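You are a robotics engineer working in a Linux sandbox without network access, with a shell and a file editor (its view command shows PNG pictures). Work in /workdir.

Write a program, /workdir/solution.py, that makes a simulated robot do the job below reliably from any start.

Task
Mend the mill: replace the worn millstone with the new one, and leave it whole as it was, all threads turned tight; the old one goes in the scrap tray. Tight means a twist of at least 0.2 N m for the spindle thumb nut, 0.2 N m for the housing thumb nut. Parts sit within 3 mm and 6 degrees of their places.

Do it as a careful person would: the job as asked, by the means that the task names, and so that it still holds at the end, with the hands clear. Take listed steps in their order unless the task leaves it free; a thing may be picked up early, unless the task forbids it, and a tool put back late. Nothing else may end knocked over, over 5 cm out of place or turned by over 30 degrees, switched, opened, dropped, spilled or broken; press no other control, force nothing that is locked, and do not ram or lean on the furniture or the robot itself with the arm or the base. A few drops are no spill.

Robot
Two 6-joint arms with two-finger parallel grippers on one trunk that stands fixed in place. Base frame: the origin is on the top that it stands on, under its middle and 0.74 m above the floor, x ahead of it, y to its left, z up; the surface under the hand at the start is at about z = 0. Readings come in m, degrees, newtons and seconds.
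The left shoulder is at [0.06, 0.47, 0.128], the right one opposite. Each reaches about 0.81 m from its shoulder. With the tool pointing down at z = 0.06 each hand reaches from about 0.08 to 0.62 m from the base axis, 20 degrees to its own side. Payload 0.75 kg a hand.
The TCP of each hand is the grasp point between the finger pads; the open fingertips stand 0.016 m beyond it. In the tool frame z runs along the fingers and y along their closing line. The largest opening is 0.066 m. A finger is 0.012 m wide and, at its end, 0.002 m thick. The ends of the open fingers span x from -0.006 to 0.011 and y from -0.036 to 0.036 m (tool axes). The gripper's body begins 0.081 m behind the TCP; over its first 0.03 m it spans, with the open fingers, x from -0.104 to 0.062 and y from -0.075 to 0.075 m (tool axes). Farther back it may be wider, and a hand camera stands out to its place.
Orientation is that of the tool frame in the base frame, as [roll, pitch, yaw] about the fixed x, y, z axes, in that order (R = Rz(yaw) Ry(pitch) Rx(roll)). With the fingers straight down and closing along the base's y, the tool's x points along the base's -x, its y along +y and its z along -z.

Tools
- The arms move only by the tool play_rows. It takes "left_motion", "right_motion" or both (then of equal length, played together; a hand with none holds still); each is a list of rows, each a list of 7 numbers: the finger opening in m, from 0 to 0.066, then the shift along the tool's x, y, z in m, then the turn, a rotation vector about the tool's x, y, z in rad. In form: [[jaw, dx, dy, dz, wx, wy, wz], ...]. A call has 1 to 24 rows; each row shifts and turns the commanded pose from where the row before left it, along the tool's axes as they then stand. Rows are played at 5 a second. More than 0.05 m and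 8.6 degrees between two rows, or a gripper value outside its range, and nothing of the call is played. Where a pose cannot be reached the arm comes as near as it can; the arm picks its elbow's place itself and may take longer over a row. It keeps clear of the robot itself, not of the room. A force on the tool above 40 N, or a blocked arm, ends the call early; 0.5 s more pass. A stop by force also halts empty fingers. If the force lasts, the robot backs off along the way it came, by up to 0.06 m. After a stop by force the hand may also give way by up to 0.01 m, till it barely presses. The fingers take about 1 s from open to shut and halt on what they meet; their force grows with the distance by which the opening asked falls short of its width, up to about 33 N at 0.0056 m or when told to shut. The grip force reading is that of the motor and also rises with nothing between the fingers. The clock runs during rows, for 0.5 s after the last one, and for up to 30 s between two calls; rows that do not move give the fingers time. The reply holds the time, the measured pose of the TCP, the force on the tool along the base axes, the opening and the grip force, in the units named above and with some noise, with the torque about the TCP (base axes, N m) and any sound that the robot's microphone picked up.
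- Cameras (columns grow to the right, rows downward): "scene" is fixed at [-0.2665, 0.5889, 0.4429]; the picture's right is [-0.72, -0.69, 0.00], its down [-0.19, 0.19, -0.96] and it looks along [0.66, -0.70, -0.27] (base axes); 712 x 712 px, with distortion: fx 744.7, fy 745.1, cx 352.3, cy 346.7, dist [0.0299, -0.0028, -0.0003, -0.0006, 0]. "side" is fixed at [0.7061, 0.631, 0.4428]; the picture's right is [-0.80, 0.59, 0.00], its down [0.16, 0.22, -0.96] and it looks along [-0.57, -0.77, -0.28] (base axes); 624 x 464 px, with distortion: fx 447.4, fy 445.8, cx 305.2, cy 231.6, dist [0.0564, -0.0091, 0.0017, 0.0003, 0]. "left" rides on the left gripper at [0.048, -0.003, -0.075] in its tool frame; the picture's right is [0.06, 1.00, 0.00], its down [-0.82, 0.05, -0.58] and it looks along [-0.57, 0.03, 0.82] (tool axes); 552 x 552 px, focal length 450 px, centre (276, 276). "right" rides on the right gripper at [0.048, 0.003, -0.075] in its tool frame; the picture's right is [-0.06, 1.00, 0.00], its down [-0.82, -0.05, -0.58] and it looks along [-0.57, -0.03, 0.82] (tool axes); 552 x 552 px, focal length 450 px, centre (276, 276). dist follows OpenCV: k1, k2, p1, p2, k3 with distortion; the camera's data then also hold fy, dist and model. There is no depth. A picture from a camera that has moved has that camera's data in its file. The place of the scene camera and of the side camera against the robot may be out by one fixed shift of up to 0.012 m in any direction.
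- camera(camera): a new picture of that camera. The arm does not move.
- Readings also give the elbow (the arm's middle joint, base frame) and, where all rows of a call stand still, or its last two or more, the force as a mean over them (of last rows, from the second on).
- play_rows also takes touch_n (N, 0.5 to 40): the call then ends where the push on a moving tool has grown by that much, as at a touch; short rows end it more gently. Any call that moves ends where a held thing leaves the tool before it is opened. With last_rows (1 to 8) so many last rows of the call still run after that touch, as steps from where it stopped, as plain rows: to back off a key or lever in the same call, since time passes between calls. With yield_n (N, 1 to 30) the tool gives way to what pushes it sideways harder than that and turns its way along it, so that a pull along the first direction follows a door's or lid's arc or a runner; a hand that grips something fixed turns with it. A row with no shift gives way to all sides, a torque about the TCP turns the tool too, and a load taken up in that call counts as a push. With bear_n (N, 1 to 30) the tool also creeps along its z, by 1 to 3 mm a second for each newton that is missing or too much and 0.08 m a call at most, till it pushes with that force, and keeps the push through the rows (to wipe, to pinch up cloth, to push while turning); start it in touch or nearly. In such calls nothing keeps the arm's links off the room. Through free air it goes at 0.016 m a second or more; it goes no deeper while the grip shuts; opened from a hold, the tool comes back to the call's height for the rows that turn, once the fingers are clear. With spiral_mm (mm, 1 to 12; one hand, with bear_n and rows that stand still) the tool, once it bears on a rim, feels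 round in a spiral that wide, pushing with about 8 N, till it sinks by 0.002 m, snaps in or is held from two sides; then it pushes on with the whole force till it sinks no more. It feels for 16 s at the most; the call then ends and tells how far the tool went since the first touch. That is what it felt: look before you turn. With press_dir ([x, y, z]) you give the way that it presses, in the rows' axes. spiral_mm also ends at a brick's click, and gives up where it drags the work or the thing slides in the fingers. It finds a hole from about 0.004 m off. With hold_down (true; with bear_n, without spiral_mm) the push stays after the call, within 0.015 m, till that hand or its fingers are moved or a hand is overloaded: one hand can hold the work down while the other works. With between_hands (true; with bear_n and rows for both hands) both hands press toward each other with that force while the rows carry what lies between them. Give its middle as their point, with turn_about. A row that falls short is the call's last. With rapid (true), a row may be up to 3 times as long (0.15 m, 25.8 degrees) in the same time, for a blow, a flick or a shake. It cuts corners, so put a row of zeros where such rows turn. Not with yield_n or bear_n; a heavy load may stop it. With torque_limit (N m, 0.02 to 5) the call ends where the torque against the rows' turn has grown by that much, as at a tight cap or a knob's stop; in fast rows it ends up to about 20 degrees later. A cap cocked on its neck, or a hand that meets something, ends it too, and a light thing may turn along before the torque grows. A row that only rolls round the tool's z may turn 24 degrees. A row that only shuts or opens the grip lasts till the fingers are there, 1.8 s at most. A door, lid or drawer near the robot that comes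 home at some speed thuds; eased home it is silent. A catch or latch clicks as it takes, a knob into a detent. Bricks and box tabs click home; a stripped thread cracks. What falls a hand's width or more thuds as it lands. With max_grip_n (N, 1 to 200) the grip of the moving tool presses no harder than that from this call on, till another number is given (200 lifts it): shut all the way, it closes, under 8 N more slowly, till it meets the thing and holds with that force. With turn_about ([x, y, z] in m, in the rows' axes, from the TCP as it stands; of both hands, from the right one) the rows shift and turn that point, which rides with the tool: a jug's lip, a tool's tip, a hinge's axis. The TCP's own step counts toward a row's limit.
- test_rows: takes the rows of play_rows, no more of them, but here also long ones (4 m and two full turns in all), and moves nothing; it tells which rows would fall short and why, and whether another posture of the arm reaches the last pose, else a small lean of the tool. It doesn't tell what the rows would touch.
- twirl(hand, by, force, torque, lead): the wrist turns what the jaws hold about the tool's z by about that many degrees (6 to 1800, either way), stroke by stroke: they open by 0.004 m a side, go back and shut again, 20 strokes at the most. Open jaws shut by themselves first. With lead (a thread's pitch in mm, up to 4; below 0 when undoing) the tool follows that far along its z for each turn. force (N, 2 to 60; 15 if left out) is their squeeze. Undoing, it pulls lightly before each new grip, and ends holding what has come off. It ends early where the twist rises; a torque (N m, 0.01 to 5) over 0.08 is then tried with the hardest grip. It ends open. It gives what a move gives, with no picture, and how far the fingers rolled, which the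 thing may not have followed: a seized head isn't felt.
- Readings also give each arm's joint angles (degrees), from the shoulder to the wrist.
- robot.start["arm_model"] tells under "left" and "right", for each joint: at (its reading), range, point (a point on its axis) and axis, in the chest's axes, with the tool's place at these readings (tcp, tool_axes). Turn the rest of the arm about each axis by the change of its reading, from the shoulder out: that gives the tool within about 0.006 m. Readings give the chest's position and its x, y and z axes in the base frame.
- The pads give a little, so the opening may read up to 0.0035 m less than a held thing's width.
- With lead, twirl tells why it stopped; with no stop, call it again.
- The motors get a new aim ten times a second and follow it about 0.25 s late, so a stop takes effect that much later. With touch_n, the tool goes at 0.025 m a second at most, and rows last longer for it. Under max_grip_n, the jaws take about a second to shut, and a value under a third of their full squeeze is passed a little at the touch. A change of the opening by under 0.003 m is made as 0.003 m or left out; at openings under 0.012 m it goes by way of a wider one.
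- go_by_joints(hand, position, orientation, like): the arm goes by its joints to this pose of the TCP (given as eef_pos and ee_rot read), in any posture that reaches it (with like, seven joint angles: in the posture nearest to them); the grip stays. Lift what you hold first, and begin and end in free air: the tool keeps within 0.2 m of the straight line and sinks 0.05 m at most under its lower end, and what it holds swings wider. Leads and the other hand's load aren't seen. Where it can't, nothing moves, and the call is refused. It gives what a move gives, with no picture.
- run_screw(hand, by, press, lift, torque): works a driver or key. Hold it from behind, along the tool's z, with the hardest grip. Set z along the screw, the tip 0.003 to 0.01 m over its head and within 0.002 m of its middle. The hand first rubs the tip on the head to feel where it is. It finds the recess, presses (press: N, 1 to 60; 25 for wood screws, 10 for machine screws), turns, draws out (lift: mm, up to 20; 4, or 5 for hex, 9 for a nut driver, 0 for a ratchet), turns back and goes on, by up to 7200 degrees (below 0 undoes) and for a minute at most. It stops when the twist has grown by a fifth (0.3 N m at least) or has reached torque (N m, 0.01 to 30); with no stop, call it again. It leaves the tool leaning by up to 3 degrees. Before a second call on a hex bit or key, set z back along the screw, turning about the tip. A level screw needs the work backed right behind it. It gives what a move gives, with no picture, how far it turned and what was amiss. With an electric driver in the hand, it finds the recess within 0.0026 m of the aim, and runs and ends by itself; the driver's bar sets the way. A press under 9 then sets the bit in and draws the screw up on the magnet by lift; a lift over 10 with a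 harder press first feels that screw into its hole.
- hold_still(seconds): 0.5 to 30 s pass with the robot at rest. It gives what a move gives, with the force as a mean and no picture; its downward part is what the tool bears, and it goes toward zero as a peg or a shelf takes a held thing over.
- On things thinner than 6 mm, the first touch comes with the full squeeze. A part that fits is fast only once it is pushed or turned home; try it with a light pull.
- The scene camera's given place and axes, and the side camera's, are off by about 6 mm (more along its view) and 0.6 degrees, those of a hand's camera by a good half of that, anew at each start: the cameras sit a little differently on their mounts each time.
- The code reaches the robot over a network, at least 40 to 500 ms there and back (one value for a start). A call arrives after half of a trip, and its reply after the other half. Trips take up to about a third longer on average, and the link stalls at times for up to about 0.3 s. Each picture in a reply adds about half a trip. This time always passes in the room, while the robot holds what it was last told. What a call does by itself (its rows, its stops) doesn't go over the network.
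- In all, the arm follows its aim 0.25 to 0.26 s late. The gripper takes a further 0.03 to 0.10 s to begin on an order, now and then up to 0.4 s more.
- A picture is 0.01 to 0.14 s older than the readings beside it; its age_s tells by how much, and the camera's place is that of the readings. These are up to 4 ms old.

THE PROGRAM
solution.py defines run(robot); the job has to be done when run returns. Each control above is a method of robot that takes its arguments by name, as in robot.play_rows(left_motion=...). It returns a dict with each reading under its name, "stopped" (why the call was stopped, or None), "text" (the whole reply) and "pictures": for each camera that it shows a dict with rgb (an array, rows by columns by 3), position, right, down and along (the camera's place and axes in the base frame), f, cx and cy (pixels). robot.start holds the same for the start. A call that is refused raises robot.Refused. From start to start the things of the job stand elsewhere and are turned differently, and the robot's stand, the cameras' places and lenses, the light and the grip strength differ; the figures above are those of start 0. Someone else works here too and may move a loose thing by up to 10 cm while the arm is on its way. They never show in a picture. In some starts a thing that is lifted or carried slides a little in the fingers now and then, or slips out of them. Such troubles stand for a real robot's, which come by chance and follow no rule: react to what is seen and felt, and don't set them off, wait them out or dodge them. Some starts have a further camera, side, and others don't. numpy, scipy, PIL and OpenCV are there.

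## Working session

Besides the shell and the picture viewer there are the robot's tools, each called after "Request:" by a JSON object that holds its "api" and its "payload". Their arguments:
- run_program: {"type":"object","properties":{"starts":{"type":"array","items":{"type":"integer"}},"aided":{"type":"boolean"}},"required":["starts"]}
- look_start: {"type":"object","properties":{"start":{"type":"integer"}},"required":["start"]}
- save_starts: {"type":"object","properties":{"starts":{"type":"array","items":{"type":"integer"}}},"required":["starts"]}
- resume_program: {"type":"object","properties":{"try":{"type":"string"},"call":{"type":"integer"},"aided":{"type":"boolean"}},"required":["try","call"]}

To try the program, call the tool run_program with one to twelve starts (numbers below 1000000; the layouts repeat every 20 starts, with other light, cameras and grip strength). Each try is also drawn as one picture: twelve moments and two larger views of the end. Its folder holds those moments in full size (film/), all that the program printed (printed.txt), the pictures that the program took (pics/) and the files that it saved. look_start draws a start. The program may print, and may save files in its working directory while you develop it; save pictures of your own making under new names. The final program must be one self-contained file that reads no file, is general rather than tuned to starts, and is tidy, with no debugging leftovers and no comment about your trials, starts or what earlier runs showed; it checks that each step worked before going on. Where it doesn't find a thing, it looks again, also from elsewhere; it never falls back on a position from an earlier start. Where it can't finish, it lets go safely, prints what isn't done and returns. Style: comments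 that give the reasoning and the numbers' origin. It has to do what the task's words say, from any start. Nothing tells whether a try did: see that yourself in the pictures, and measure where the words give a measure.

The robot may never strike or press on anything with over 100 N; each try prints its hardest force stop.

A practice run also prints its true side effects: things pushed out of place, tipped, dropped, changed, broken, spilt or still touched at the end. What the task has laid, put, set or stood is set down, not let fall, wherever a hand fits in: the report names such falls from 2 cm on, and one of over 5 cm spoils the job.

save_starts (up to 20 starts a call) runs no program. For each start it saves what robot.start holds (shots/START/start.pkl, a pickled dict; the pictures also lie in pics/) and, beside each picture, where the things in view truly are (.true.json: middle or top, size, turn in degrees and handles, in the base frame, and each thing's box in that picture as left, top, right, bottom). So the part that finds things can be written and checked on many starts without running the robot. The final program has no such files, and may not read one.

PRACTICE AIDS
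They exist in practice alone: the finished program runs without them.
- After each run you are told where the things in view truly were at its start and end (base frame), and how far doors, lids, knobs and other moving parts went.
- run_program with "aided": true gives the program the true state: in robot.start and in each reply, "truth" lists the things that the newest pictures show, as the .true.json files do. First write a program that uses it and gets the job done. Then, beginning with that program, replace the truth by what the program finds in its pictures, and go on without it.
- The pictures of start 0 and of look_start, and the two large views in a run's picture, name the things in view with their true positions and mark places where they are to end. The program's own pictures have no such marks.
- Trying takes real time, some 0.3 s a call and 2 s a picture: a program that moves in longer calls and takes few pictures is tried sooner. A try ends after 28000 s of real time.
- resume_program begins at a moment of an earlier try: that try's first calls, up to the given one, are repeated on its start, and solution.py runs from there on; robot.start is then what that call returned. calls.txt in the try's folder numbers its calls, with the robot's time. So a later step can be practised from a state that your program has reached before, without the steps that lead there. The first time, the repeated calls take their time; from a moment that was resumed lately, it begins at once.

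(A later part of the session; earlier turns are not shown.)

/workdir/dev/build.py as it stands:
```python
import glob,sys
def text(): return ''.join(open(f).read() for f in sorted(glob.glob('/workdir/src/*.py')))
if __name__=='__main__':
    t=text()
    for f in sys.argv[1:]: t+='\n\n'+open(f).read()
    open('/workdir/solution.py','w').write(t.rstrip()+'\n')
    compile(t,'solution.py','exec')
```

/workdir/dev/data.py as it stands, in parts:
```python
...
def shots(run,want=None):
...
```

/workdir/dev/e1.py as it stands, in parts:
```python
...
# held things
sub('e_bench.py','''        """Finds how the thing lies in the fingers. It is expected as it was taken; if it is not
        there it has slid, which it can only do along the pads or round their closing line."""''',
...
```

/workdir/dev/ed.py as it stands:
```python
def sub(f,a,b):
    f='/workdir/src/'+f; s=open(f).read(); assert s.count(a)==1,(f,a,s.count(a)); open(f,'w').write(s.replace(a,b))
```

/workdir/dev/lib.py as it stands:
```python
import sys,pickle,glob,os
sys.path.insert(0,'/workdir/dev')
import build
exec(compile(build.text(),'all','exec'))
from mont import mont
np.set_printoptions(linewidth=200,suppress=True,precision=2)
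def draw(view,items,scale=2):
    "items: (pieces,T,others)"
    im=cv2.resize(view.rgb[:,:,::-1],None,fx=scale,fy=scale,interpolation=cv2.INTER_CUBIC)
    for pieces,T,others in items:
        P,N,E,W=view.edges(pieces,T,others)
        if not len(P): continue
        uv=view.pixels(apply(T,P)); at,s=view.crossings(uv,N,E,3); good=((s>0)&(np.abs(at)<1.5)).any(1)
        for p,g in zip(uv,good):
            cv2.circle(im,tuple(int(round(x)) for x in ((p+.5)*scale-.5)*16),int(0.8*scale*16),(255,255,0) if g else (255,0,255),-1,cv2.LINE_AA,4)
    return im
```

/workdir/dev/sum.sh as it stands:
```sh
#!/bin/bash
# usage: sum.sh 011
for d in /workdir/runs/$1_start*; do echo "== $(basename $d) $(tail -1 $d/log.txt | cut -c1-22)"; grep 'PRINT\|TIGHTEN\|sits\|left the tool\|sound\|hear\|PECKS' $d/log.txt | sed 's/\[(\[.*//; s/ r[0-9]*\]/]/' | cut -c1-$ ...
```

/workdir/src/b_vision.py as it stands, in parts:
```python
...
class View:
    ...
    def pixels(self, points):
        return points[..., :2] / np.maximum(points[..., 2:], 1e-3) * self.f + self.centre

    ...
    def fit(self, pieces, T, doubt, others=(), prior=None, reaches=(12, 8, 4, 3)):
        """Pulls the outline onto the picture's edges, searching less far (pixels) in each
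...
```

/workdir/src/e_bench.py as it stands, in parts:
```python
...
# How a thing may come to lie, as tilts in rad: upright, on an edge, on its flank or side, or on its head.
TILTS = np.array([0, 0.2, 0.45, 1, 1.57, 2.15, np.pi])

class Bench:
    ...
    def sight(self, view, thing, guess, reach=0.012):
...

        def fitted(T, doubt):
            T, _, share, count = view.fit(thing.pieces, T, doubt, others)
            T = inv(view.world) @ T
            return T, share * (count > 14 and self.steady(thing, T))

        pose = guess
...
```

```bash
cd /workdir; bash dev/sum.sh 017 170 | awk '/start86|start92|start96/{p=1} /^==/ && !/start86|start92|start96/{p=0} p'; ls runs/017_start86; cat dev/show.py dev/t28.py dev/t40.py dev/x7.py
```

```text
== 017_start86 [578 1440s r1955] PRIN
[104 296s] PRINT Trouble: the right housing nut was dropped for practice.
[169 487s] play_rows {} | heard: thud, thud
[169 487s] PRINT Trouble: the spindle nut was dropped for practice.
[321 924s] sits new stone True 0.95 [ 0.1  0.1  0.8  0.  -0.   0.2] 
[339 958s] PRINT Trouble: no hand can get at the spindle nut.
[373 1026s] PRINT Trouble: no hand can get at the spindle nut.
[407 1094s] PRINT Trouble: no hand can get at the spindle nut.
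[441 1163s] PRINT Trouble: no hand can get at the spindle nut.
[475 1231s] PRINT Trouble: no hand can get at the spindle nut.
[509 1300s] PRINT Trouble: no hand can get at the spindle nut.
[543 1368s] PRINT Trouble: no hand can get at the spindle nut.
[577 1436s] PRINT Trouble: no hand can get at the spindle nut.
[578 1440s] PRINT Not done: put on the spindle nut; put on the housing; put on the right housing nut; put on the left housing nut; put on the funnel
== 017_start92 [1025 6910s r10655] PR
[37 88s] PRINT Trouble: the funnel was dropped for practice.
[178 1078s] PRINT Trouble: the funnel cannot be found.
[320 2081s] PRINT Trouble: the funnel cannot be found.
[462 3101s] PRINT Trouble: the funnel cannot be found.
[600 4106s] PRINT Trouble: the funnel cannot be found.
[742 5065s] PRINT Trouble: the funnel cannot be found.
[882 5972s] PRINT Trouble: the funnel cannot be found.
[1024 6898s] PRINT Trouble: the funnel cannot be found.
[1025 6910s] PRINT Not done: take off the funnel; take off the left housing nut; take off the right housing nut; take off the housing; take off the spindle nut; put the w
== 017_start96 [804 2082s r2832] PRIN
[104 272s] PRINT Trouble: the right housing nut was dropped for practice.
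[172 458s] play_rows {} | heard: thud
[173 461s] PRINT Trouble: the spindle nut was dropped for practice.
[462 1406s] PRINT Trouble: no hand can get at the right housing nut.
[497 1472s] PRINT Trouble: the housing is not where it was.
[549 1608s] PRINT Trouble: no hand can get at the right housing nut.
[600 1703s] PRINT Trouble: no hand can get at the right housing nut.
[651 1797s] PRINT Trouble: no hand can get at the right housing nut.
[701 1889s] PRINT Trouble: no hand can get at the right housing nut.
[752 1982s] PRINT Trouble: no hand can get at the right housing nut.
[803 2077s] PRINT Trouble: no hand can get at the right housing nut.
[804 2082s] PRINT Not done: put the worn stone in the scrap tray; put on the new stone; put on the spindle nut; put on the housing; put on the right housing nut; put on t
calls.txt
film
film.png
log.pkl
log.txt
pics
printed.txt
solution.py
"usage: show.py run scale cols [call numbers]"
from lib import *
import harness
harness.G.update(globals())
def frames(d):
    L=harness.read(d); out=[]; pic=None
    for n,tag,o in L:
        if tag=='camera': h=o[0]['camera']; pic=(n,h,o[1]['pictures'][h],o[1].get('truth'))
        if tag=='bench' and pic: out.append((*pic,o)); pic=None
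    return out
def overlay(n,h,pic,truth,st,scale=2):
    B=harness.loads(st); a=B.arms[h=="right"]; v=View(pic); W=inv(a.pose@a.camera)
    v.world=W; v.fingers=[(p,inv(a.camera)) for p in fingers(a.opening)]; items=[(B.mill(),W,B.around(v,mill=False))]
    for t in B.things:
        if not t.seated and t.pose is not None: items.append((t.pieces,W@t.place,B.around(v,t)))
    im=draw(v,items,scale); cv2.putText(im,f'{n} {h}',(8,44),0,1.5,(255,255,0),3); return im
if __name__=='__main__':
    d=glob.glob('/workdir/runs/'+sys.argv[1]+'*')[0]; want=[int(x) for x in sys.argv[4:]]
    mont([overlay(*f) for f in frames(d) if not want or f[0] in want],'/workdir/dev/m.png',int(sys.argv[3]),float(sys.argv[2]))
"search on given recorded pictures. usage: t28.py run:name:call,call ..."
from data import *
def one(arg):
    run,name,calls=arg.split(':'); out=[]; ims=[]
    calls=[int(c) for c in calls.split(',')] if ',' in calls or '-' not in calls else range(*map(int,calls.split('-')))
    for n,B,v,T in shots(run,calls):
        t=[t for t in B.things if t.name.startswith(name)][0]; t.leave(None); c=T.get(TN[t.name])
        if not c: continue
        c=min(c,key=lambda x:norm(x[0]-t.last[:3,3])); uv=v.pixels(apply(v.world,c[0]))
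        if not v.inside(uv): continue
        t0=time.time(); F=B.search(v,t)
        out.append(f'{run} {n} uv {np.round(uv)} d {norm(apply(v.world,c[0])):.2f} true tilt {c[2]} {time.time()-t0:.1f}s '+' | '.join(f'{np.round((apply(P,t.middle)-c[0])*1e3)} {np.degrees(tilt(P)):.0f} {B.sight(v,t,P,0.002)[1]:.2f}' for P in F[:4]))
    return '\n'.join(out)
if __name__=='__main__':
    for r in pmap(one,sys.argv[1:]): print(r)
import sys,glob,harness
d=glob.glob('/workdir/runs/'+sys.argv[1]+'*')[0]; want=[int(x) for x in sys.argv[2:]]
for n,tag,o in harness.read(d):
    if n in want and tag=='play_rows':
        r=o[1]; h='left' if 'left_motion' in o[0] else 'right'
        skip=('left_','right_','chest','time_s','left j','right j','truth')
        print(n,len(o[0][h+'_motion']),r[h+'_eef_pos'],r[h+'_joint angles'],r[h+'_elbow'],'|',' / '.join(l for l in r['text'].split('\n') if not l.startswith(skip))[:600])
# practice faults: hidden aim biases at insertion, and parts let fall on purpose
RNG=np.random.default_rng()
NAMES=['funnel','left housing nut','right housing nut','housing','spindle nut','new stone']
VICTIMS=set(RNG.choice(NAMES,2,replace=False,p=[0.1,0.22,0.22,0.1,0.26,0.1]))
_reachable=Job.reachable; BIAS={}
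def reachable(B,arm,pose):
    g=_reachable(B,arm,pose); t=arm.held
    if pose is not t.seat or t is not B.housing: return g
    if t.name not in BIAS:
        w=RNG.uniform(0,6.283); BIAS[t.name]=(0.002 if t is B.funnel else 0.0032)*np.array([np.cos(w),np.sin(w),0])
    say('BIAS',t.name,np.round(BIAS[t.name]*1e3,1)); return frame(BIAS[t.name])@g
Job.reachable=reachable
def drop(B,arm,xy):
    t=arm.held; VICTIMS.discard(t.name); G=t.place.copy(); G[:3,3]=(*xy,BOARD+RNG.uniform(0.05,0.09))
    tool=G@inv(t.pose); tool=tool@frame(axes=turn((0,RNG.uniform(0.2,0.7) if t.rest else RNG.uniform(-0.1,0.25),0)))
    while B.clearance(apply(tool,hand_points(OPEN)))<0.01: tool=raised(tool,0.01)
    B.travel(arm,tool); say('DROP',t.name,np.round(t.place[:3,3]*1e3),round(np.degrees(tilt(t.place))))
    t.leave(None); t.fallen=True; arm.grip(OPEN); arm.play([np.zeros(6)]*8); raise Trouble(f'the {t.name} was dropped for practice')
_park=Job.park
def park(B,arm):
    if arm.held.name in VICTIMS:
        g=B.free_place(arm)[:2,3]; drop(B,arm,g*(RNG.uniform(-0.3,0.6),RNG.uniform(0.46,0.9)) if arm.held.rest else g*(1,0.95))
    _park(B,arm)
Job.park=park
_insert=Job.insert
def insert(B,arm):
    if arm.held.name in VICTIMS: drop(B,arm,arm.held.place[:2,3])
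    _insert(B,arm)
Job.insert=insert
_feel=Job.feel
def feel(B,arm):
    t=arm.held; o=lambda: np.round((t.place-t.seat)[:3,3]*1e3-(0,0,t.entry*1e3),1); a=o(); t0=RB[0].time; n=RB[0].n
    _feel(B,arm); say('FEEL',t.name,a,o(),f'{RB[0].time-t0:.0f}s calls {RB[0].n-n}',arm.reply[arm.hand+'_contact_force'],(arm.reply['stopped'] or '')[:90])
Job.feel=feel
hook(Job,'draw_out',lambda B,_,r,t: say('DRAW',t.name,r,np.round(t.last[:3,3]*1e3)))
```

```bash
cd /workdir; grep -n 'DROP' -A14 runs/017_start86/log.txt | sed -n 17,45p | cut -c1-220; echo; grep -n 'DROP' -A8 runs/017_start92/log.txt | cut -c1-220; echo;  grep -n 'DROP' -A8 runs/017_start96/log.txt | cut -c1-220
```

```text
194:[167 483s r789] DROP spindle nut [ -5. 177. 124.] 38
195-[168 485s r792] grip l 0.066 0.0661 0.0 [-0.3 -0.3 -0.2 -0.   0.1  0.1]
196-[169 487s r794] play_rows {} | heard: thud, thud
197-[169 487s r794] PRINT Trouble: the spindle nut was dropped for practice.
198-[170 488s r795] grip l 0.066 0.0661 0.2 [0. 0. 0. 0. 0. 0.]
199-[171 491s r797] go l [ 15. 144. 175.] err [ 0.1  1.8  1.2  0.2  0.1 -0. ] F [-8.0, 8.3, -3.1] 0.0661   
200-[172 494s r800] go l [-70. 107. 260.] err [-1.   2.2  2.9 -0.7 -0.8  0.3] F [4.2, -4.5, 4.6] 0.0661   
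201-[173 494s r801] look l True 0.95 231 [ 0.2 -0.2  0.3  0.1 -0.1  0.2]
202-[174 498s r804] go l [-27. 374. 263.] err [ 0.1 -0.4 -1.7  0.3  0.4 -0.4] F [-3.9, -1.1, -4.5] 0.0661   
203-[175 502s r807] go r [ -61. -114.  260.] err [ 3.3 -1.2  1.7  0.4 -0.2 -0.1] F [-3.8, -7.7, -3.9] 0.0658   
204-[176 502s r808] look r True 0.89 218 [-0.   0.5 -0.  -0.   0.  -0. ]
205-[177 507s r812] go r [ -28. -501.  262.] err [ 1.3  1.   2.9 -0.1 -0.3  0.5] F [-1.3, 1.4, 0.8] 0.0658   
206-[178 510s r814] go l [-129.  245.  260.] err [ 0.8 -2.3 -0.1 -0.   0.2  0.9] F [-1.4, 3.4, -4.2] 0.0661   
207-[179 510s r816] look l True 0.89 200 [-0.1  0.3  0.6 -0.   0.  -0.1]
208-[179 510s r821] search spindle nut 

46:[35 84s r152] DROP funnel [ 99. 368.  95.] 8
47-[36 86s r155] grip l 0.066 0.066 0.0 [-0.6  0.3 -1.4  0.1  0.4  0.1]
48-[37 88s r157] PRINT Trouble: the funnel was dropped for practice.
49-[38 91s r160] go l [-67. 107. 260.] err [ 1.7 -0.1  1.  -0.1  0.2  0.2] F [-2.9, 5.6, -4.2] 0.066   
50-[39 91s r161] look l True 0.81 268 [ 0.  -0.5 -0.3  0.  -0.1  0.4]
51-[40 95s r165] go l [-23. 374. 261.] err [-0.1  0.3 -1.3  0.2  0.4 -0.4] F [-4.4, -0.3, -5.0] 0.066   
52-[41 99s r169] go r [ -62. -117.  260.] err [ 2.7 -0.1  1.6  0.3 -0.1 -0.2] F [-3.9, -7.8, -4.4] 0.066   
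53-[42 99s r170] look r True 0.75 247 [ 0.4 -0.1  0.   0.1  0.   0. ]
54-[43 103s r174] go r [ -32. -501.  262.] err [ 0.5 -0.  -0.5 -0.2  0.6  0.3] F [-2.7, 1.3, -3.7] 0.066   

117:[102 268s r448] DROP right housing nut [  40. -218.  101.] 15
118-[103 270s r450] grip r 0.066 0.0655 0.0 [-0.8 -1.1 -1.6 -0.4  0.5 -0.1]
119-[104 272s r451] PRINT Trouble: the right housing nut was dropped for practice.
120-[105 275s r454] go r [ -29. -389.  220.] err [-2.2  2.   2.3 -0.   0.  -0. ] F [5.7, 0.2, 2.4] 0.0655   
121-[106 279s r457] go l [-60. 114. 260.] err [ 3.8  0.2  1.2 -0.3 -0.2  0.5] F [-2.8, 6.7, -2.5] 0.0657   
122-[107 279s r458] look l True 0.76 207 [-0.  -0.5  0.1 -0.  -0.1  0.3]
123-[108 283s r461] go l [-34. 480. 261.] err [ 0.4 -0.3 -1.6  0.4  0.5 -0.2] F [-4.5, -0.7, -4.7] 0.0657   
124-[109 287s r464] go r [ -73. -111.  260.] err [ 2.3 -1.5 -1.1 -0.1  0.1 -0.4] F [-3.1, -5.9, -4.2] 0.0655   
125-[110 287s r465] look r True 0.74 221 [-0.1 -0.3  0.3 -0.  -0.1 -0. ]
--
200:[171 457s r744] DROP spindle nut [ -22. -305.  104.] 16
201-[172 458s r746] play_rows {} | heard: thud
202-[172 458s r746] grip r 0.066 0.0657 0.1 [-0.2 -0.1 -1.4  0.1  0.  -0.1]
203-[173 461s r748] PRINT Trouble: the spindle nut was dropped for practice.
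204-[174 464s r751] go r [ -30. -389.  220.] err [-2.6 -0.1  2.1  0.4 -0.1  0.1] F [-0.4, 0.0, -4.1] 0.0657   
205-[175 468s r754] go l [-60. 114. 260.] err [ 3.5  1.1  1.1 -0.3  0.3  0.3] F [-3.2, 7.2, -4.3] 0.0657   
206-[176 468s r755] look l True 0.9 217 [ 0.9 -0.3 -0.   0.   0.  -0.1]
207-[177 472s r759] go l [-33. 480. 261.] err [-0.7 -0.2 -0.   0.2  0.5 -0.4] F [-4.5, -1.0, -3.8] 0.0657   
208-[178 475s r762] go r [ -73. -111.  260.] err [ 2.7 -1.1  0.2 -0.3 -0.  -0.3] F [-3.2, -5.9, -4.7] 0.0657   
```

View /workdir/runs/017_start92/film.png

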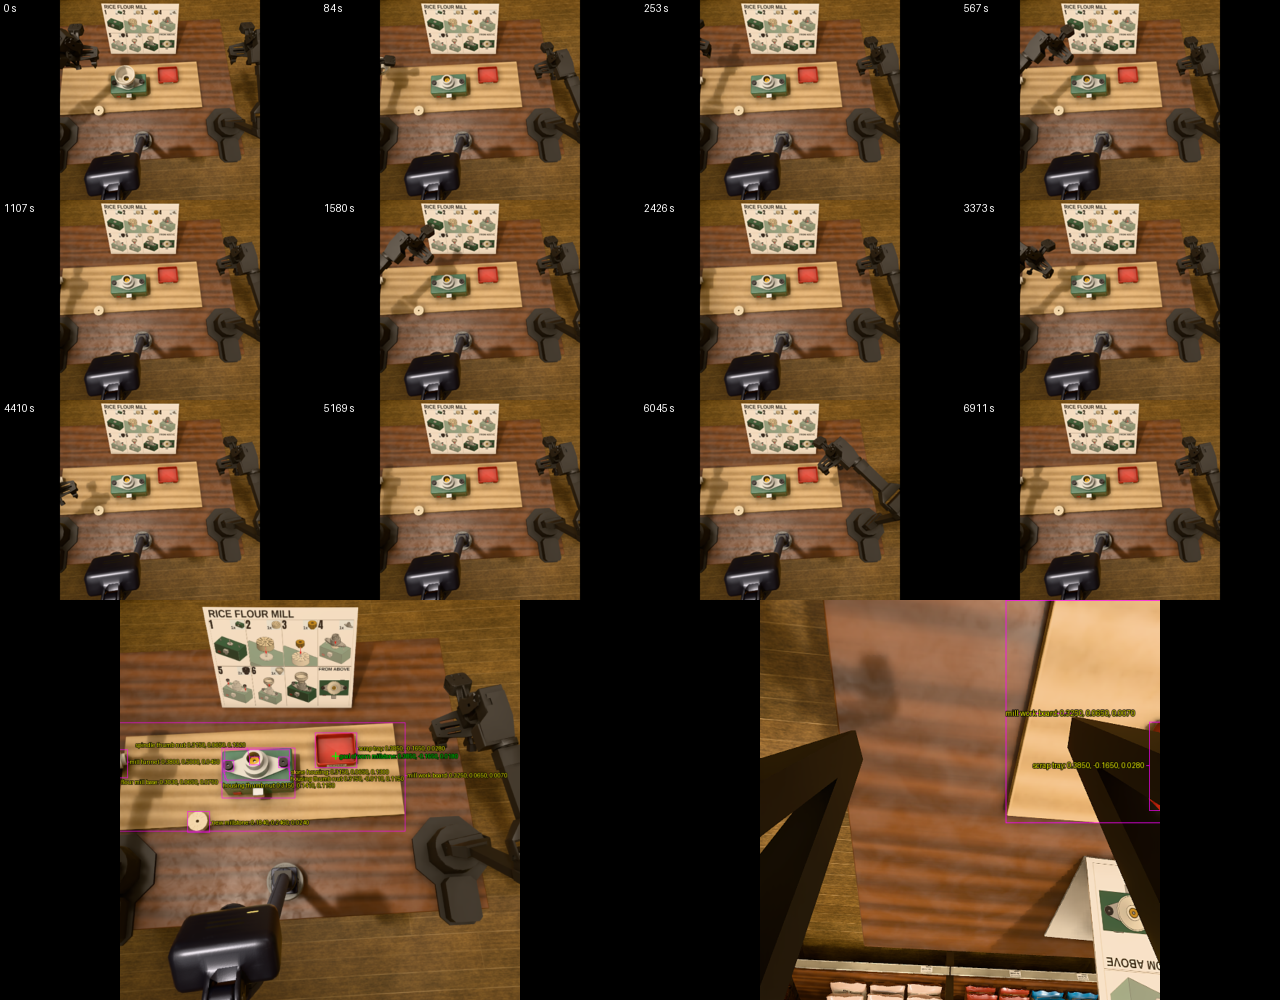

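```bash
cd /workdir/dev; export OMP_NUM_THREADS=1; sed -n 54,100p ../runs/017_start92/log.txt | cut -c1-200; python3 t28.py 017_start92:funnel:44-75 2>&1 | cut -c1-250
```

```text
[43 103s r174] go r [ -32. -501.  262.] err [ 0.5 -0.  -0.5 -0.2  0.6  0.3] F [-2.7, 1.3, -3.7] 0.066   
[44 106s r176] go l [-126.  245.  260.] err [ 1.7 -1.7 -0.6 -0.1 -0.   0.5] F [-1.4, 4.6, -5.3] 0.066   
[45 106s r178] look l True 0.84 224 [ 1.4  0.8  0.7  0.1 -0.1  0.1]
[45 106s r193] search funnel [([0.38, 0.5, 0.045], -89.0, 74)]
[45 106s r193] sight new stone [-129.9  182.6   14.9] 0.0 tilt 0 share 1.0 [([0.184, 0.246, 0.024], -35.0, 0)]
[46 123s r205] go l [ -7. 305. 260.] err [ 0.6 -1.6  0.4 -0.2 -0.1 -0.1] F [-4.9, 0.9, -4.9] 0.066   
[47 123s r206] look l False 1.0 14 [ 0.  -0.1 -0.1 -0.1  0.1 -0.1]
[47 123s r227] search funnel [([0.38, 0.5, 0.045], -89.0, 74)]
[48 138s r237] go l [-22. 374. 260.] err [-2.7  1.2  2.   0.1 -0.2 -0.4] F [5.1, -1.3, 4.4] 0.066   
[49 140s r240] go r [-121. -255.  260.] err [ 1.8  1.1 -1.2 -0.1 -0.  -0.5] F [-2.5, -5.4, -4.5] 0.066   
[50 140s r241] look r True 0.84 231 [-0.3 -0.2  0.  -0.   0.   0. ]
[50 140s r265] search funnel [([0.38, 0.5, 0.045], -89.0, 74)]
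[51 158s r277] go r [  -4. -323.  260.] err [-0.8 -1.1  0.8 -0.  -0.   0.2] F [-5.8, -3.7, -4.0] 0.066   
[52 158s r278] look r False 0.0 0 [ 0.1  0.1 -0.  -0.  -0.  -0. ]
[52 158s r306] search funnel [([0.38, 0.5, 0.045], -89.0, 74)]
[52 158s r306] sight scrap tray [  71.2 -229.5   14.8] 0.2 tilt 0 share 0.96 [([0.385, -0.165, 0.028], -90.0, 0)]
[53 176s r317] go r [ -33. -501.  261.] err [-1.5  0.3  2.1  0.3 -0.3  0.3] F [3.9, 2.0, 2.6] 0.066   
[54 177s r318] go l [ 28. 374. 260.] err [ 1.2 -0.9 -1.3 -0.1  0.2 -0.1] F [-5.5, 0.8, -3.8] 0.066   
[55 177s r319] look l False 0.0 0 [ 0. -0. -0. -0.  0. -0.]
[55 177s r359] search funnel [([0.38, 0.5, 0.045], -89.0, 74)]
[56 193s r368] go l [-12. 415. 260.] err [-1.8  0.5  2.5  0.2 -0.3 -0.2] F [5.2, -1.1, 2.7] 0.066   
[57 193s r369] look l False 0.0 0 [ 0. -0. -0. -0.  0. -0.]
[57 193s r391] search funnel [([0.38, 0.5, 0.045], -89.0, 74)]
[58 209s r401] go l [ 50. 316. 260.] err [ 1.6 -0.9 -1.7 -0.1  0.2  0.1] F [-6.6, 2.6, -3.4] 0.066   
[59 209s r402] look l False 0.0 0 [ 0. -0. -0. -0. -0. -0.]
[59 209s r416] search funnel [([0.38, 0.5, 0.045], -89.0, 74)]
[60 225s r426] go l [108. 416. 260.] err [0.4 0.8 0.3 0.2 0.5 0.2] F [-7.8, -1.4, -4.5] 0.066   
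[61 225s r427] look l False 0.0 0 [ 0. -0. -0. -0.  0. -0.]
[61 225s r438] search funnel [([0.38, 0.5, 0.045], -89.0, 74)]
[62 238s r447] go l [ -7. 305. 260.] err [-0.5  0.2  0.2 -0.3 -0.1  0.3] F [6.6, -1.2, 2.0] 0.066   
[63 238s r448] look l False 1.0 13 [ 0. -0. -0. -0.  0. -0.]
[63 238s r463] search funnel [([0.38, 0.5, 0.045], -89.0, 74)]
[64 253s r472] go l [111. 299. 260.] err [-0.7  1.  -0.2  0.4  0.3 -0.3] F [-8.3, 2.3, -5.2] 0.066   
[65 253s r473] look l False 0.0 0 [ 0. -0. -0. -0.  0. -0.]
[65 253s r496] search funnel [([0.38, 0.5, 0.045], -89.0, 74)]
[66 269s r506] go l [ 19. 361. 260.] err [ 0.6 -1.7  1.1 -0.4 -0.6 -0.2] F [6.9, -1.2, 3.5] 0.066   
[67 269s r507] look l False 0.0 0 [ 0. -0. -0. -0. -0. -0.]
[67 269s r536] search funnel [([0.38, 0.5, 0.045], -89.0, 74)]
[68 285s r547] go l [-67. 418. 260.] err [-0.7 -0.4 -0.5  0.2 -0.3 -0. ] F [4.5, -0.3, 3.1] 0.066   
[69 285s r549] look l False 0.0 0 [ 0. -0. -0. -0.  0. -0.]
[69 285s r589] search funnel [([0.38, 0.5, 0.045], -89.0, 74)]
[70 301s r599] go l [-121.  318.  260.] err [ 0.4  1.6  1.  -0.3 -0.3  0.4] F [3.9, 0.3, 3.9] 0.066   
[71 301s r601] look l True 0.96 48 [ 0.1  0.7 -0.1  0.2 -0.   0.2]
[71 301s r617] search funnel [([0.38, 0.5, 0.045], -89.0, 74)]
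[72 316s r627] go l [138. 361. 260.] err [-0.4 -2.6 -2.4  0.3  0.5 -0.3] F [-7.9, 0.3, -4.3] 0.066   
[73 316s r628] look l False 0.0 0 [ 0.2 -0.1  0.1 -0.  -0.1 -0.1]
[73 316s r640] search funnel [([0.38, 0.5, 0.045], -89.0, 74)]
017_start92 47 uv [514. 110.] d 0.34 true tilt 74 10.8s 
017_start92 55 uv [379. 124.] d 0.31 true tilt 74 11.7s 
017_start92 57 uv [294. 187.] d 0.32 true tilt 74 11.3s 
017_start92 59 uv [374. 217.] d 0.34 true tilt 74 11.5s 
017_start92 63 uv [510. 114.] d 0.34 true tilt 74 11.2s 
017_start92 67 uv [287. 200.] d 0.33 true tilt 74 11.9s 
017_start92 69 uv [274. 336.] d 0.35 true tilt 74 12.7s 
017_start92 71 uv [538. 220.] d 0.39 true tilt 74 10.3s 
017_start92 73 uv [441. 108.] d 0.32 true tilt 74 10.4s 
```

```bash
cd /workdir/dev; grep -n 'search\|spot\|sight ' ../runs/017_start86/log.txt | sed -n 1,60p | cut -c1-220 | awk -F: '$1>190'; cat data.py | head -60
```

```text
208:[179 510s r821] search spindle nut 
209:[179 510s r822] sight new stone [-128.3  153.5   15.1] 0.0 tilt 0 share 0.97 [([0.187, 0.218, 0.024], -104.0, 0)]
212:[181 518s r835] search spindle nut [165. 113.  37.  11. 124.] 
215:[183 527s r843] sight spindle nut [163.1 131.4  36.9] 11.8 tilt 127 share 0.0 
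219:[186 535s r851] sight left housing nut [-31.1 382.4  14.6] -113.8 tilt 0 share 0.81 [([0.285, 0.451, 0.024], -52.0, 0), ([0.412, -0.159, 0.031], 147.0, 90)]
220:[186 535s r857] search spindle nut 
223:[188 544s r865] sight right housing nut [  96.6 -226.6   25.2] -1.8 tilt 58 share 0.71 [([0.285, 0.451, 0.024], -52.0, 0), ([0.412, -0.159, 0.031], 147.0, 90)]
224:[188 544s r872] search spindle nut 
225:[188 544s r872] sight scrap tray [  71.  -229.4   13.2] 0.1 tilt 0 share 0.94 [([0.385, -0.165, 0.028], -90.0, 0)]
229:[191 556s r887] search spindle nut 
232:[193 563s r900] search spindle nut 
235:[195 571s r915] search spindle nut [176. 102.  22.   9. 122.] 
238:[197 581s r925] sight spindle nut [194.6 103.9  22.4] 10.8 tilt 121 share 0.33 
241:[199 585s r935] search spindle nut [ 92. 188.  20.  -0.   0.] 
244:[201 594s r943] sight spindle nut [ 97.2 191.9  20.1] 0.0 tilt 0 share 0.35 
247:[203 599s r955] search spindle nut [-32. 384.  36.   1.  27.] 
250:[205 608s r963] sight spindle nut [-28.4 385.2  33.6] 0.7 tilt 29 share 0.53 
253:[207 612s r976] search spindle nut [166. 127.  36.  10. 124.] [176.  92.  22.   8. 124.] 
256:[209 621s r985] sight spindle nut [163.4 147.8  36.5] 11.9 tilt 127 share 0.28 
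259:[211 625s r990] sight spindle nut [193.5  98.6  22.1] 3.7 tilt 120 share 0.27 
262:[213 630s r999] search spindle nut 
265:[215 638s r1012] search spindle nut [176.  84.  22.  10. 124.] 
268:[217 647s r1020] sight spindle nut [175.5  62.9  22.1] 12.6 tilt 123 share 0.27 
271:[219 652s r1031] search spindle nut [ 11. -96. 105.  -0.  57.] 
275:[222 666s r1044] sight spindle nut [  18.4 -115.5  105.1] -0.8 tilt 56 share 0.24 
279:[225 676s r1056] search spindle nut 
282:[227 683s r1068] search spindle nut [ 184. -688.    0.    0.    0.] 
286:[230 696s r1079] sight spindle nut [ 174.9 -690.8   -0. ] 0.0 tilt 0 share 0.24 
290:[233 704s r1094] search spindle nut 
293:[235 714s r1107] search spindle nut 
296:[237 723s r1119] search spindle nut 
299:[239 730s r1131] search spindle nut [ 60. 342.  94.   1.  57.] 
302:[241 739s r1140] sight spindle nut [ 53.3 353.3  90.7] 0.4 tilt 58 share 0.33 
305:[243 744s r1154] search spindle nut 
308:[245 753s r1167] search spindle nut [ 73. 383.  35.   0. 122.] [ 73. 383.  35.   0. 122.] [-143.  376.   21.    0.  122.] 
311:[247 762s r1175] sight spindle nut [ 75.3 383.2  35.4] 0.4 tilt 121 share 0.0 
314:[249 765s r1179] sight spindle nut [ 74.2 383.2  35.1] 0.3 tilt 121 share 0.0 
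317:[251 769s r1185] sight spindle nut [-158.   361.4   13.3] -0.0 tilt 94 share 0.69 
333:[262 800s r1228] search right housing nut [ 139. -314.   21.    1.   58.] [([0.285, 0.451, 0.024], -52.0, 0), ([0.461, -0.246, 0.026], -111.0, 59)]
336:[264 809s r1235] sight right housing nut [ 139.  -315.4   19.8] 5.3 tilt 59 share 0.96 [([0.285, 0.451, 0.024], -52.0, 0), ([0.461, -0.246, 0.026], -111.0, 59)]
"Recorded pictures with the program's state and the truth."
from lib import *
import harness,multiprocessing,time
cv2.setNumThreads(1)
harness.G.update(globals())
TN={'funnel':'mill funnel','left housing nut':'housing thumb nut','right housing nut':'housing thumb nut','housing':'stone housing','spindle nut':'spindle thumb nut','worn stone':'worn millstone','new stone':'new millstone','scrap tray':'scrap tray'}
def find(run): return glob.glob('/workdir/runs/'+run+'*')[0]
def runs(*pre): return sorted(os.path.basename(d) for x in pre for d in glob.glob('/workdir/runs/'+x+'*'))
class Fake: start=None
def bench(st,start):
    "The recorded state in the present classes."
    O=harness.loads(st); Fake.start=start
    ff=Arm.find_fingers; Arm.find_fingers=lambda *a:0; B=Job(Fake); Arm.find_fingers=ff
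    B.board=O.board
    for t,o in zip(B.things,O.things):
        t.pose,t.seated,t.taken,t.last=o.pose,o.seated,o.taken,o.last; t.holder=B.arms[O.arms.index(o.holder)] if o.holder else None
    for a,o in zip(B.arms,O.arms):
        a.__dict__.update(o.__dict__); a.held=B.things[O.things.index(o.held)] if o.held else None
    return B
def shots(run,want=None):
    "yields n,B,view,truth (name -> list of (centre in the mill's frame, yaw, tilt, box))"
    pic=None; M=None
    with open(find(run)+'/log.pkl','rb') as f:
        while True:
            try: n,tag,o=pickle.load(f)
            except EOFError: return
            if tag=='start':
                start=o; y=[t['centre'][1] for t in o.get('truth',[]) if 'funnel' in t['name'] and 'centre' in t]; M=np.array([0.315,y[0] if y else 0,0])
                if len(o['pictures'])<3: start=pickle.load(open('/workdir/shots/0/start.pkl','rb'))
            if tag=='camera': pic=(n,o[0]['camera'],o[1])
            if tag=='bench' and pic:
                n,h,r=pic; pic=None
                if want and n not in want: continue
                B=bench(o,start); a=B.arms[h=='right']; v=View(r['pictures'][h]); v.arm=a; v.fingers=[(p,inv(a.camera)) for p in fingers(a.opening)]; v.world=inv(a.pose@a.camera); v.mill=True; T={}
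                for t in r.get('truth',[]):
                    if 'centre' in t: T.setdefault(t['name'],[]).append((np.array(t['centre'])-M,np.radians(t.get('yaw',0)+90),t.get('tilt',0)))
                yield n,B,v,T
def true_pose(t,T):
    c=T.get(TN[t.name],[])
    if not c: return None
    ref=(t.pose if t.pose is not None else t.last)[:3,3]
    p,yaw,tl=min(c,key=lambda x:norm(x[0]-ref))
    return frame(p-(0,0,t.height/2))@spin(yaw) if tl<3 else None
def pmap(f,xs):
    with multiprocessing.Pool(2) as P: return list(P.imap(f,xs))
```

```bash
cd /workdir/dev; export OMP_NUM_THREADS=1; cat > t48.py <<'E'
from data import *
ims=[]
for run,calls in (('017_start92',[55,57,67]),('017_start86',[245,251,183])):
    for n,B,v,T in shots(run,calls):
        im=np.ascontiguousarray(v.rgb[...,::-1]); cv2.putText(im,f'{run[-2:]} {n}',(8,30),0,1,(255,255,0),2); ims.append(im)
cv2.imwrite('m.png',cv2.resize(np.vstack([np.hstack(ims[:3]),np.hstack(ims[3:])]),None,fx=0.75,fy=0.75,interpolation=cv2.INTER_AREA))
E
python3 t48.py; cat t43.py
```

```text
from data import *
for n,B,v,T in shots('016_start85',[57,59,61,67]):
    t=B.funnel; c=T['mill funnel'][0][0]; print(n,'true',c, 'uv',v.pixels(apply(v.world,c)).round())
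    S=Bench.sight; St=Bench.steady
    def sight(B,view,thing,guess,reach=0.012):
        r=S(B,view,thing,guess,reach); Bench.steady=lambda *a:True; r2=S(B,view,thing,guess,reach); Bench.steady=St
        print('  guess',np.round((apply(guess,t.middle)-c)*1e3),'->',np.round((apply(r[0],t.middle)-c)*1e3),round(np.degrees(tilt(r[0]))),round(r[1],2),B.plausible(view,t,r[0]),'| nosteady',np.round((apply(r2[0],t.middle)-c)*1e3),round(np.degrees(tilt(r2[0]))),round(r2[1],2)); return r
    Bench.sight=sight; B.search(v,t); print('  from truth'); B.sight(v,t,B.grounded(v,t,frame(c-t.middle))); Bench.sight=S
```

View /workdir/dev/m.png

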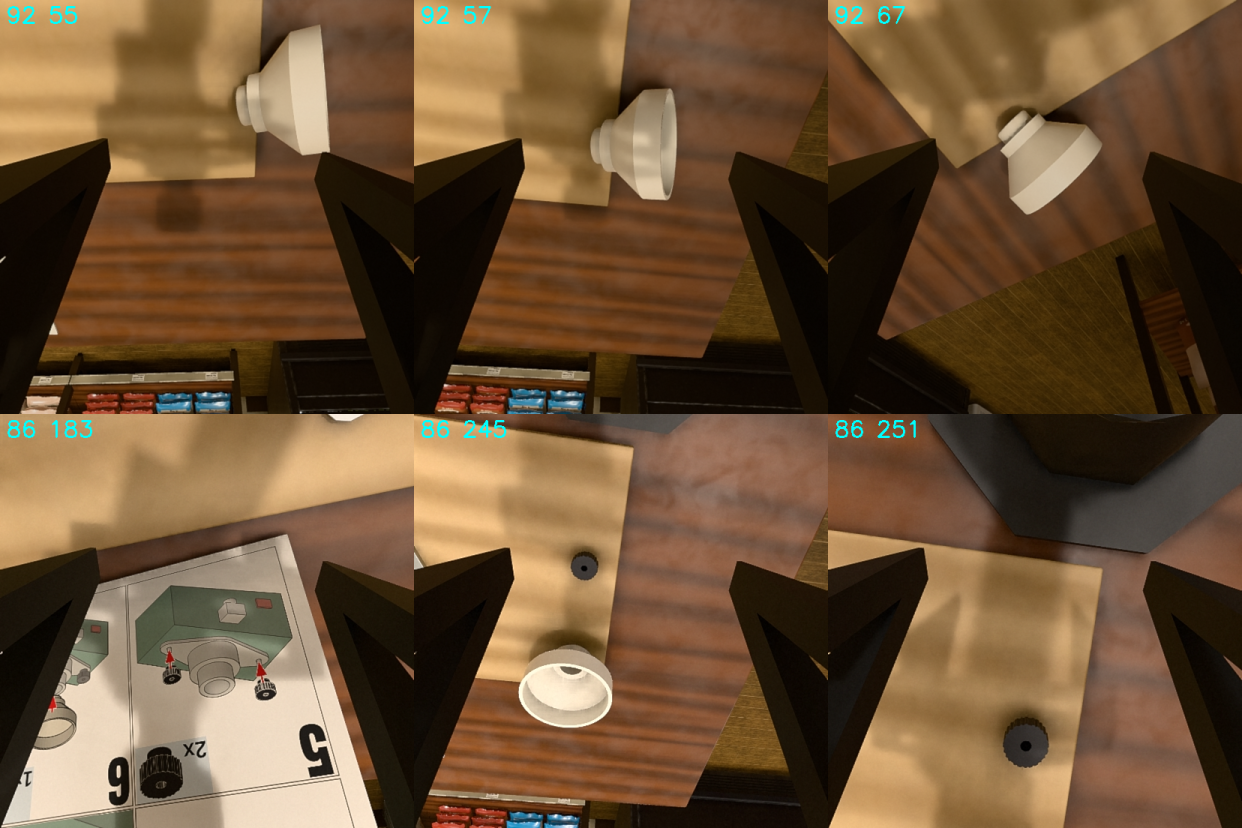

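```bash
cd /workdir/dev; export OMP_NUM_THREADS=1; sed -i "s/shots('016_start85',\[57,59,61,67\])/shots('017_start92',[55,57,67])/" t43.py; python3 t43.py | cut -c1-200
```

```text
55 true [0.07 0.43 0.04] uv [379. 124.]
  guess [8. 2. 8.] -> [9. 1. 7.] 65 0.0 True | nosteady [9. 1. 7.] 65 0.18
  guess [ 2.  8. -6.] -> [ 3.  7. -7.] 65 0.16 True | nosteady [ 3.  7. -7.] 65 0.16
  guess [13. -3. -6.] -> [-0.  7. -6.] 63 0.16 True | nosteady [-0.  7. -6.] 63 0.16
  guess [-41.   3.  -6.] -> [-31.   8.  -6.] 62 0.0 True | nosteady [-31.   8.  -6.] 62 0.0
  guess [-41. -11.   8.] -> [-42. -11.   8.] 62 0.0 True | nosteady [-42. -11.   8.] 62 0.12
  guess [ 4. -9.  8.] -> [8. 1. 7.] 65 0.0 True | nosteady [8. 1. 7.] 65 0.16
  guess [   8. -208.    8.] -> [  16. -206.    8.] 63 0.0 True | nosteady [  16. -206.    8.] 63 0.0
  guess [15. 20. -6.] -> [25. 23. -5.] 62 0.0 True | nosteady [25. 23. -5.] 62 0.1
  from truth
  guess [ 3.  2. -9.] -> [-3.  8. -9.] 0 0.1 True | nosteady [-3.  8. -9.] 0 0.1
57 true [0.07 0.43 0.04] uv [294. 187.]
  guess [2. 5. 8.] -> [1. 4. 7.] 64 0.0 True | nosteady [ 3. -5.  6.] 90 0.8
  guess [-6. 12. -6.] -> [-8.  9. -6.] 62 0.0 True | nosteady [ 3. -4.  6.] 89 0.8
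  guess [29. 42. -6.] -> [23. 29. -7.] 64 0.0 True | nosteady [23. 29. -7.] 64 0.13
  guess [-6. -9.  8.] -> [0. 4. 7.] 64 0.0 True | nosteady [ 3. -5.  5.] 90 0.81
  guess [16. 11.  8.] -> [16. 14.  8.] 63 0.0 True | nosteady [ 3. -5.  5.] 89 0.87
  guess [ 25. -12.  -6.] -> [20. -7. -5.] 62 0.0 True | nosteady [ 4. -5.  5.] 90 0.84
  guess [14. -6. -6.] -> [20. -7. -5.] 62 0.0 True | nosteady [ 3. -5.  5.] 90 0.81
  guess [-87. -17.  -6.] -> [-83. -20.  -7.] 64 0.0 True | nosteady [-83. -20.  -7.] 64 0.0
  from truth
  guess [ 4.  1. -9.] -> [-1. 10. -9.] 0 0.1 True | nosteady [ 3. -5.  5.] 90 0.8
67 true [0.07 0.43 0.04] uv [287. 200.]
  guess [ 2.  6. -6.] -> [-0. -1. -6.] 62 0.25 True | nosteady [-0. -1. -6.] 62 0.25
  guess [  38. -109.    8.] -> [ 38. -97.   8.] 63 0.0 True | nosteady [ 38. -97.   8.] 63 0.29
  guess [12. 16. -6.] -> [ 11.  17. -10.] 66 0.23 True | nosteady [ 11.  17. -10.] 66 0.23
  guess [-73. -60.   8.] -> [-73. -62.   5.] 66 0.21 True | nosteady [-73. -62.   5.] 66 0.21
  guess [ 10. -10.   8.] -> [ 12. -13.   8.] 63 0.0 True | nosteady [ 12. -13.   8.] 63 0.15
  guess [ 38. -89.   8.] -> [ 38. -88.   8.] 63 0.0 True | nosteady [ 38. -88.   8.] 63 0.34
  guess [27. -5. -6.] -> [21. -7. -7.] 64 0.0 True | nosteady [21. -7. -7.] 64 0.0
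  guess [-89. -60.   8.] -> [-75. -61.   6.] 66 0.2 True | nosteady [-75. -61.   6.] 66 0.2
  from truth
  guess [ 2.  4. -9.] -> [-7.  6. -9.] 0 0.1 True | nosteady [-7.  6. -9.] 0 0.1
```

```bash
cd /workdir/dev; export OMP_NUM_THREADS=1; cp -r ../src src_v6; cat lib.py | head -30; python3 - <<'E'
from ed import sub
sub('e_bench.py',"TILTS = np.array([0, 0.2, 0.45, 1, 1.57, 2.15, np.pi])","TILTS = np.array([0, 0.2, 0.45, 1, 1.3, 1.57, 2.15, np.pi])")
sub('e_bench.py',"""        def fitted(T, doubt):
            T, _, share, count = view.fit(thing.pieces, T, doubt, others)
""","""        def fitted(T, doubt):
            # A tilt that is a little out shifts the outline of a large thing by many pixels.
            wide = (24, 18) if doubt is free and thing.radius > 0.04 else ()
            T, _, share, count = view.fit(thing.pieces, T, doubt, others, reaches=(*wide, 12, 8, 4, 3))
""")
E
python3 t43.py | cut -c1-200
```

```text
import sys,pickle,glob,os
sys.path.insert(0,'/workdir/dev')
import build
exec(compile(build.text(),'all','exec'))
from mont import mont
np.set_printoptions(linewidth=200,suppress=True,precision=2)
def draw(view,items,scale=2):
    "items: (pieces,T,others)"
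    im=cv2.resize(view.rgb[:,:,::-1],None,fx=scale,fy=scale,interpolation=cv2.INTER_CUBIC)
    for pieces,T,others in items:
        P,N,E,W=view.edges(pieces,T,others)
        if not len(P): continue
        uv=view.pixels(apply(T,P)); at,s=view.crossings(uv,N,E,3); good=((s>0)&(np.abs(at)<1.5)).any(1)
        for p,g in zip(uv,good):
            cv2.circle(im,tuple(int(round(x)) for x in ((p+.5)*scale-.5)*16),int(0.8*scale*16),(255,255,0) if g else (255,0,255),-1,cv2.LINE_AA,4)
    return im
55 true [0.07 0.43 0.04] uv [379. 124.]
  guess [8. 2. 8.] -> [9. 1. 7.] 65 0.0 True | nosteady [9. 1. 7.] 65 0.18
  guess [ 2.  8. -6.] -> [ 3.  7. -7.] 65 0.16 True | nosteady [ 3.  7. -7.] 65 0.16
  guess [13. -3. -6.] -> [ 0.  7. -6.] 64 0.15 True | nosteady [ 0.  7. -6.] 64 0.15
  guess [-41.   3.  -6.] -> [-32.   7.  -6.] 62 0.06 True | nosteady [-32.   7.  -6.] 62 0.06
  guess [-41. -11.   8.] -> [-42. -11.   7.] 62 0.0 True | nosteady [-42. -11.   7.] 62 0.12
  guess [ 4. -9.  8.] -> [8. 1. 7.] 65 0.0 True | nosteady [8. 1. 7.] 65 0.16
  guess [   8. -208.    8.] -> [  16. -206.    8.] 63 0.0 True | nosteady [  16. -206.    8.] 63 0.0
  guess [15. 20. -6.] -> [25. 23. -5.] 62 0.0 True | nosteady [25. 23. -5.] 62 0.08
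  from truth
  guess [ 3.  2. -9.] -> [-3.  8. -9.] 0 0.1 True | nosteady [-3.  8. -9.] 0 0.1
57 true [0.07 0.43 0.04] uv [294. 187.]
  guess [2. 5. 8.] -> [1. 4. 7.] 64 0.0 True | nosteady [ 3. -5.  6.] 90 0.8
  guess [-6. 12. -6.] -> [-7.  9. -6.] 63 0.0 True | nosteady [ 3. -4.  6.] 89 0.79
  guess [29. 42. -6.] -> [23. 28. -7.] 64 0.0 True | nosteady [23. 28. -7.] 64 0.13
  guess [-6. -9.  8.] -> [0. 4. 7.] 64 0.0 True | nosteady [ 3. -5.  5.] 90 0.81
  guess [16. 11.  8.] -> [16. 14.  8.] 63 0.0 True | nosteady [ 3. -5.  5.] 89 0.87
  guess [ 25. -12.  -6.] -> [ 6. -2.  0.] 75 0.93 True | nosteady [ 6. -2.  0.] 75 0.93
  guess [14. -6. -6.] -> [20. -7. -5.] 62 0.0 True | nosteady [ 3. -5.  5.] 90 0.81
  guess [-87. -17.  -6.] -> [-82. -21.  -7.] 64 0.0 True | nosteady [-82. -21.  -7.] 64 0.0
  from truth
  guess [ 4.  1. -9.] -> [-1. 10. -9.] 0 0.1 True | nosteady [ 3. -5.  5.] 90 0.8
67 true [0.07 0.43 0.04] uv [287. 200.]
  guess [ 2.  6. -6.] -> [-0. -1. -6.] 62 0.24 True | nosteady [-0. -1. -6.] 62 0.24
  guess [  38. -109.    8.] -> [ 38. -97.   8.] 63 0.0 True | nosteady [ 38. -97.   8.] 63 0.29
  guess [12. 16. -6.] -> [ 14.  16. -10.] 66 0.34 True | nosteady [ 14.  16. -10.] 66 0.34
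  guess [-73. -60.   8.] -> [-73. -62.   5.] 66 0.2 True | nosteady [-73. -62.   5.] 66 0.2
  guess [ 10. -10.   8.] -> [ 12. -13.   8.] 63 0.0 True | nosteady [ 12. -13.   8.] 63 0.15
  guess [ 38. -89.   8.] -> [ 38. -88.   8.] 63 0.0 True | nosteady [ 38. -88.   8.] 63 0.34
  guess [27. -5. -6.] -> [ 6. -3. -1.] 77 1.0 True | nosteady [ 6. -3. -1.] 77 1.0
  guess [-89. -60.   8.] -> [-75. -61.   6.] 65 0.0 True | nosteady [-75. -61.   6.] 65 0.19
  from truth
  guess [ 2.  4. -9.] -> [-7.  6. -9.] 0 0.1 True | nosteady [-7.  6. -9.] 0 0.1
```

```bash
cd /workdir/dev; export OMP_NUM_THREADS=1; (timeout 560 python3 mock.py 0 3 7 21 25 41 44 61 65 2>&1 | cut -c1-160 | tail -25) & (timeout 560 python3 mock.py 1 5 12 22 28 42 47 62 68 2>&1 | cut -c1-160 | tail -25); wait; cd ..; python3 dev/build.py; wc solution.py; python3 -m pyflakes solution.py 2>&1 | head; awk 'length>120' solution.py | wc -l
```

```text
0 ok 405 
3 ok 402 
7 ok 402 
21 ok 448 <slip left housing nut [-0.01  0.14] 0.0> <slip right housing nut [ 0.17 -0.4 ] 0.0> <slip housing [0.06 0.21] 0.0>
Traceback (most recent call last):
AssertionError: ('rammed', 'worn stone', array([ 0.12, -0.27,  0.03]))
25 200 421 30 ['funnel', 'left housing nut', 'right housing nut', 'housing', 'spindle nut', 'worn stone', 'new stone', 'scrap tray'] [0.0, 0.0, 0.0] [funnel r -
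41 ok 451 <slip left housing nut [0.07 0.23] 1.0>
44 ok 451 <slip funnel [-0.07 -0.37] 0.2> <slip funnel [-0.04 -0.38] 0.0>
61 ok 592 <slip funnel [0.1  0.36] 0.5> <slip left housing nut [-0.12  0.26] 3.1> <slip housing [-0.01  0.21] 0.5> <moved spindle nut [-0.02  0.44]> <moved hous
65 ok 573 <slip funnel [-0.08 -0.31] 0.0> <slip right housing nut [ 0.07 -0.14] 3.1> <slip housing [ 0.06 -0.39] 0.2> <moved funnel [-0.04 -0.28]> <moved funnel
1 ok 405 
5 ok 403 
12 ok 405 
22 ok 431 <slip new stone [-0.05  0.18] 0.0>
28 ok 417 <slip funnel [-0.03 -0.47] 0.0>
42 ok 527 <slip housing [-0.11 -0.26] 0.5> <slip new stone [-0.02  0.29] 0.5> <slip left housing nut [0.16 0.31] 1.0>
47 ok 494 <slip left housing nut [0.13 0.41] 3.1> <slip left housing nut [0.15 0.36] 1.0> <slip left housing nut [0.18 0.27] 1.0>
62 ok 462 <slip funnel [-0.08 -0.38] 0.2> <slip spindle nut [ 0.09 -0.15] 0.0>
68 ok 523 <slip funnel [-0.07 -0.33] 0.2> <slip spindle nut [ 0.03 -0.43] 0.0> <slip new stone [-0.13  0.22] 0.0> <moved new stone [-0.1   0.17]> <moved spindle
 1587 10244 80925 solution.py
python3.13: No module named pyflakes
0
```

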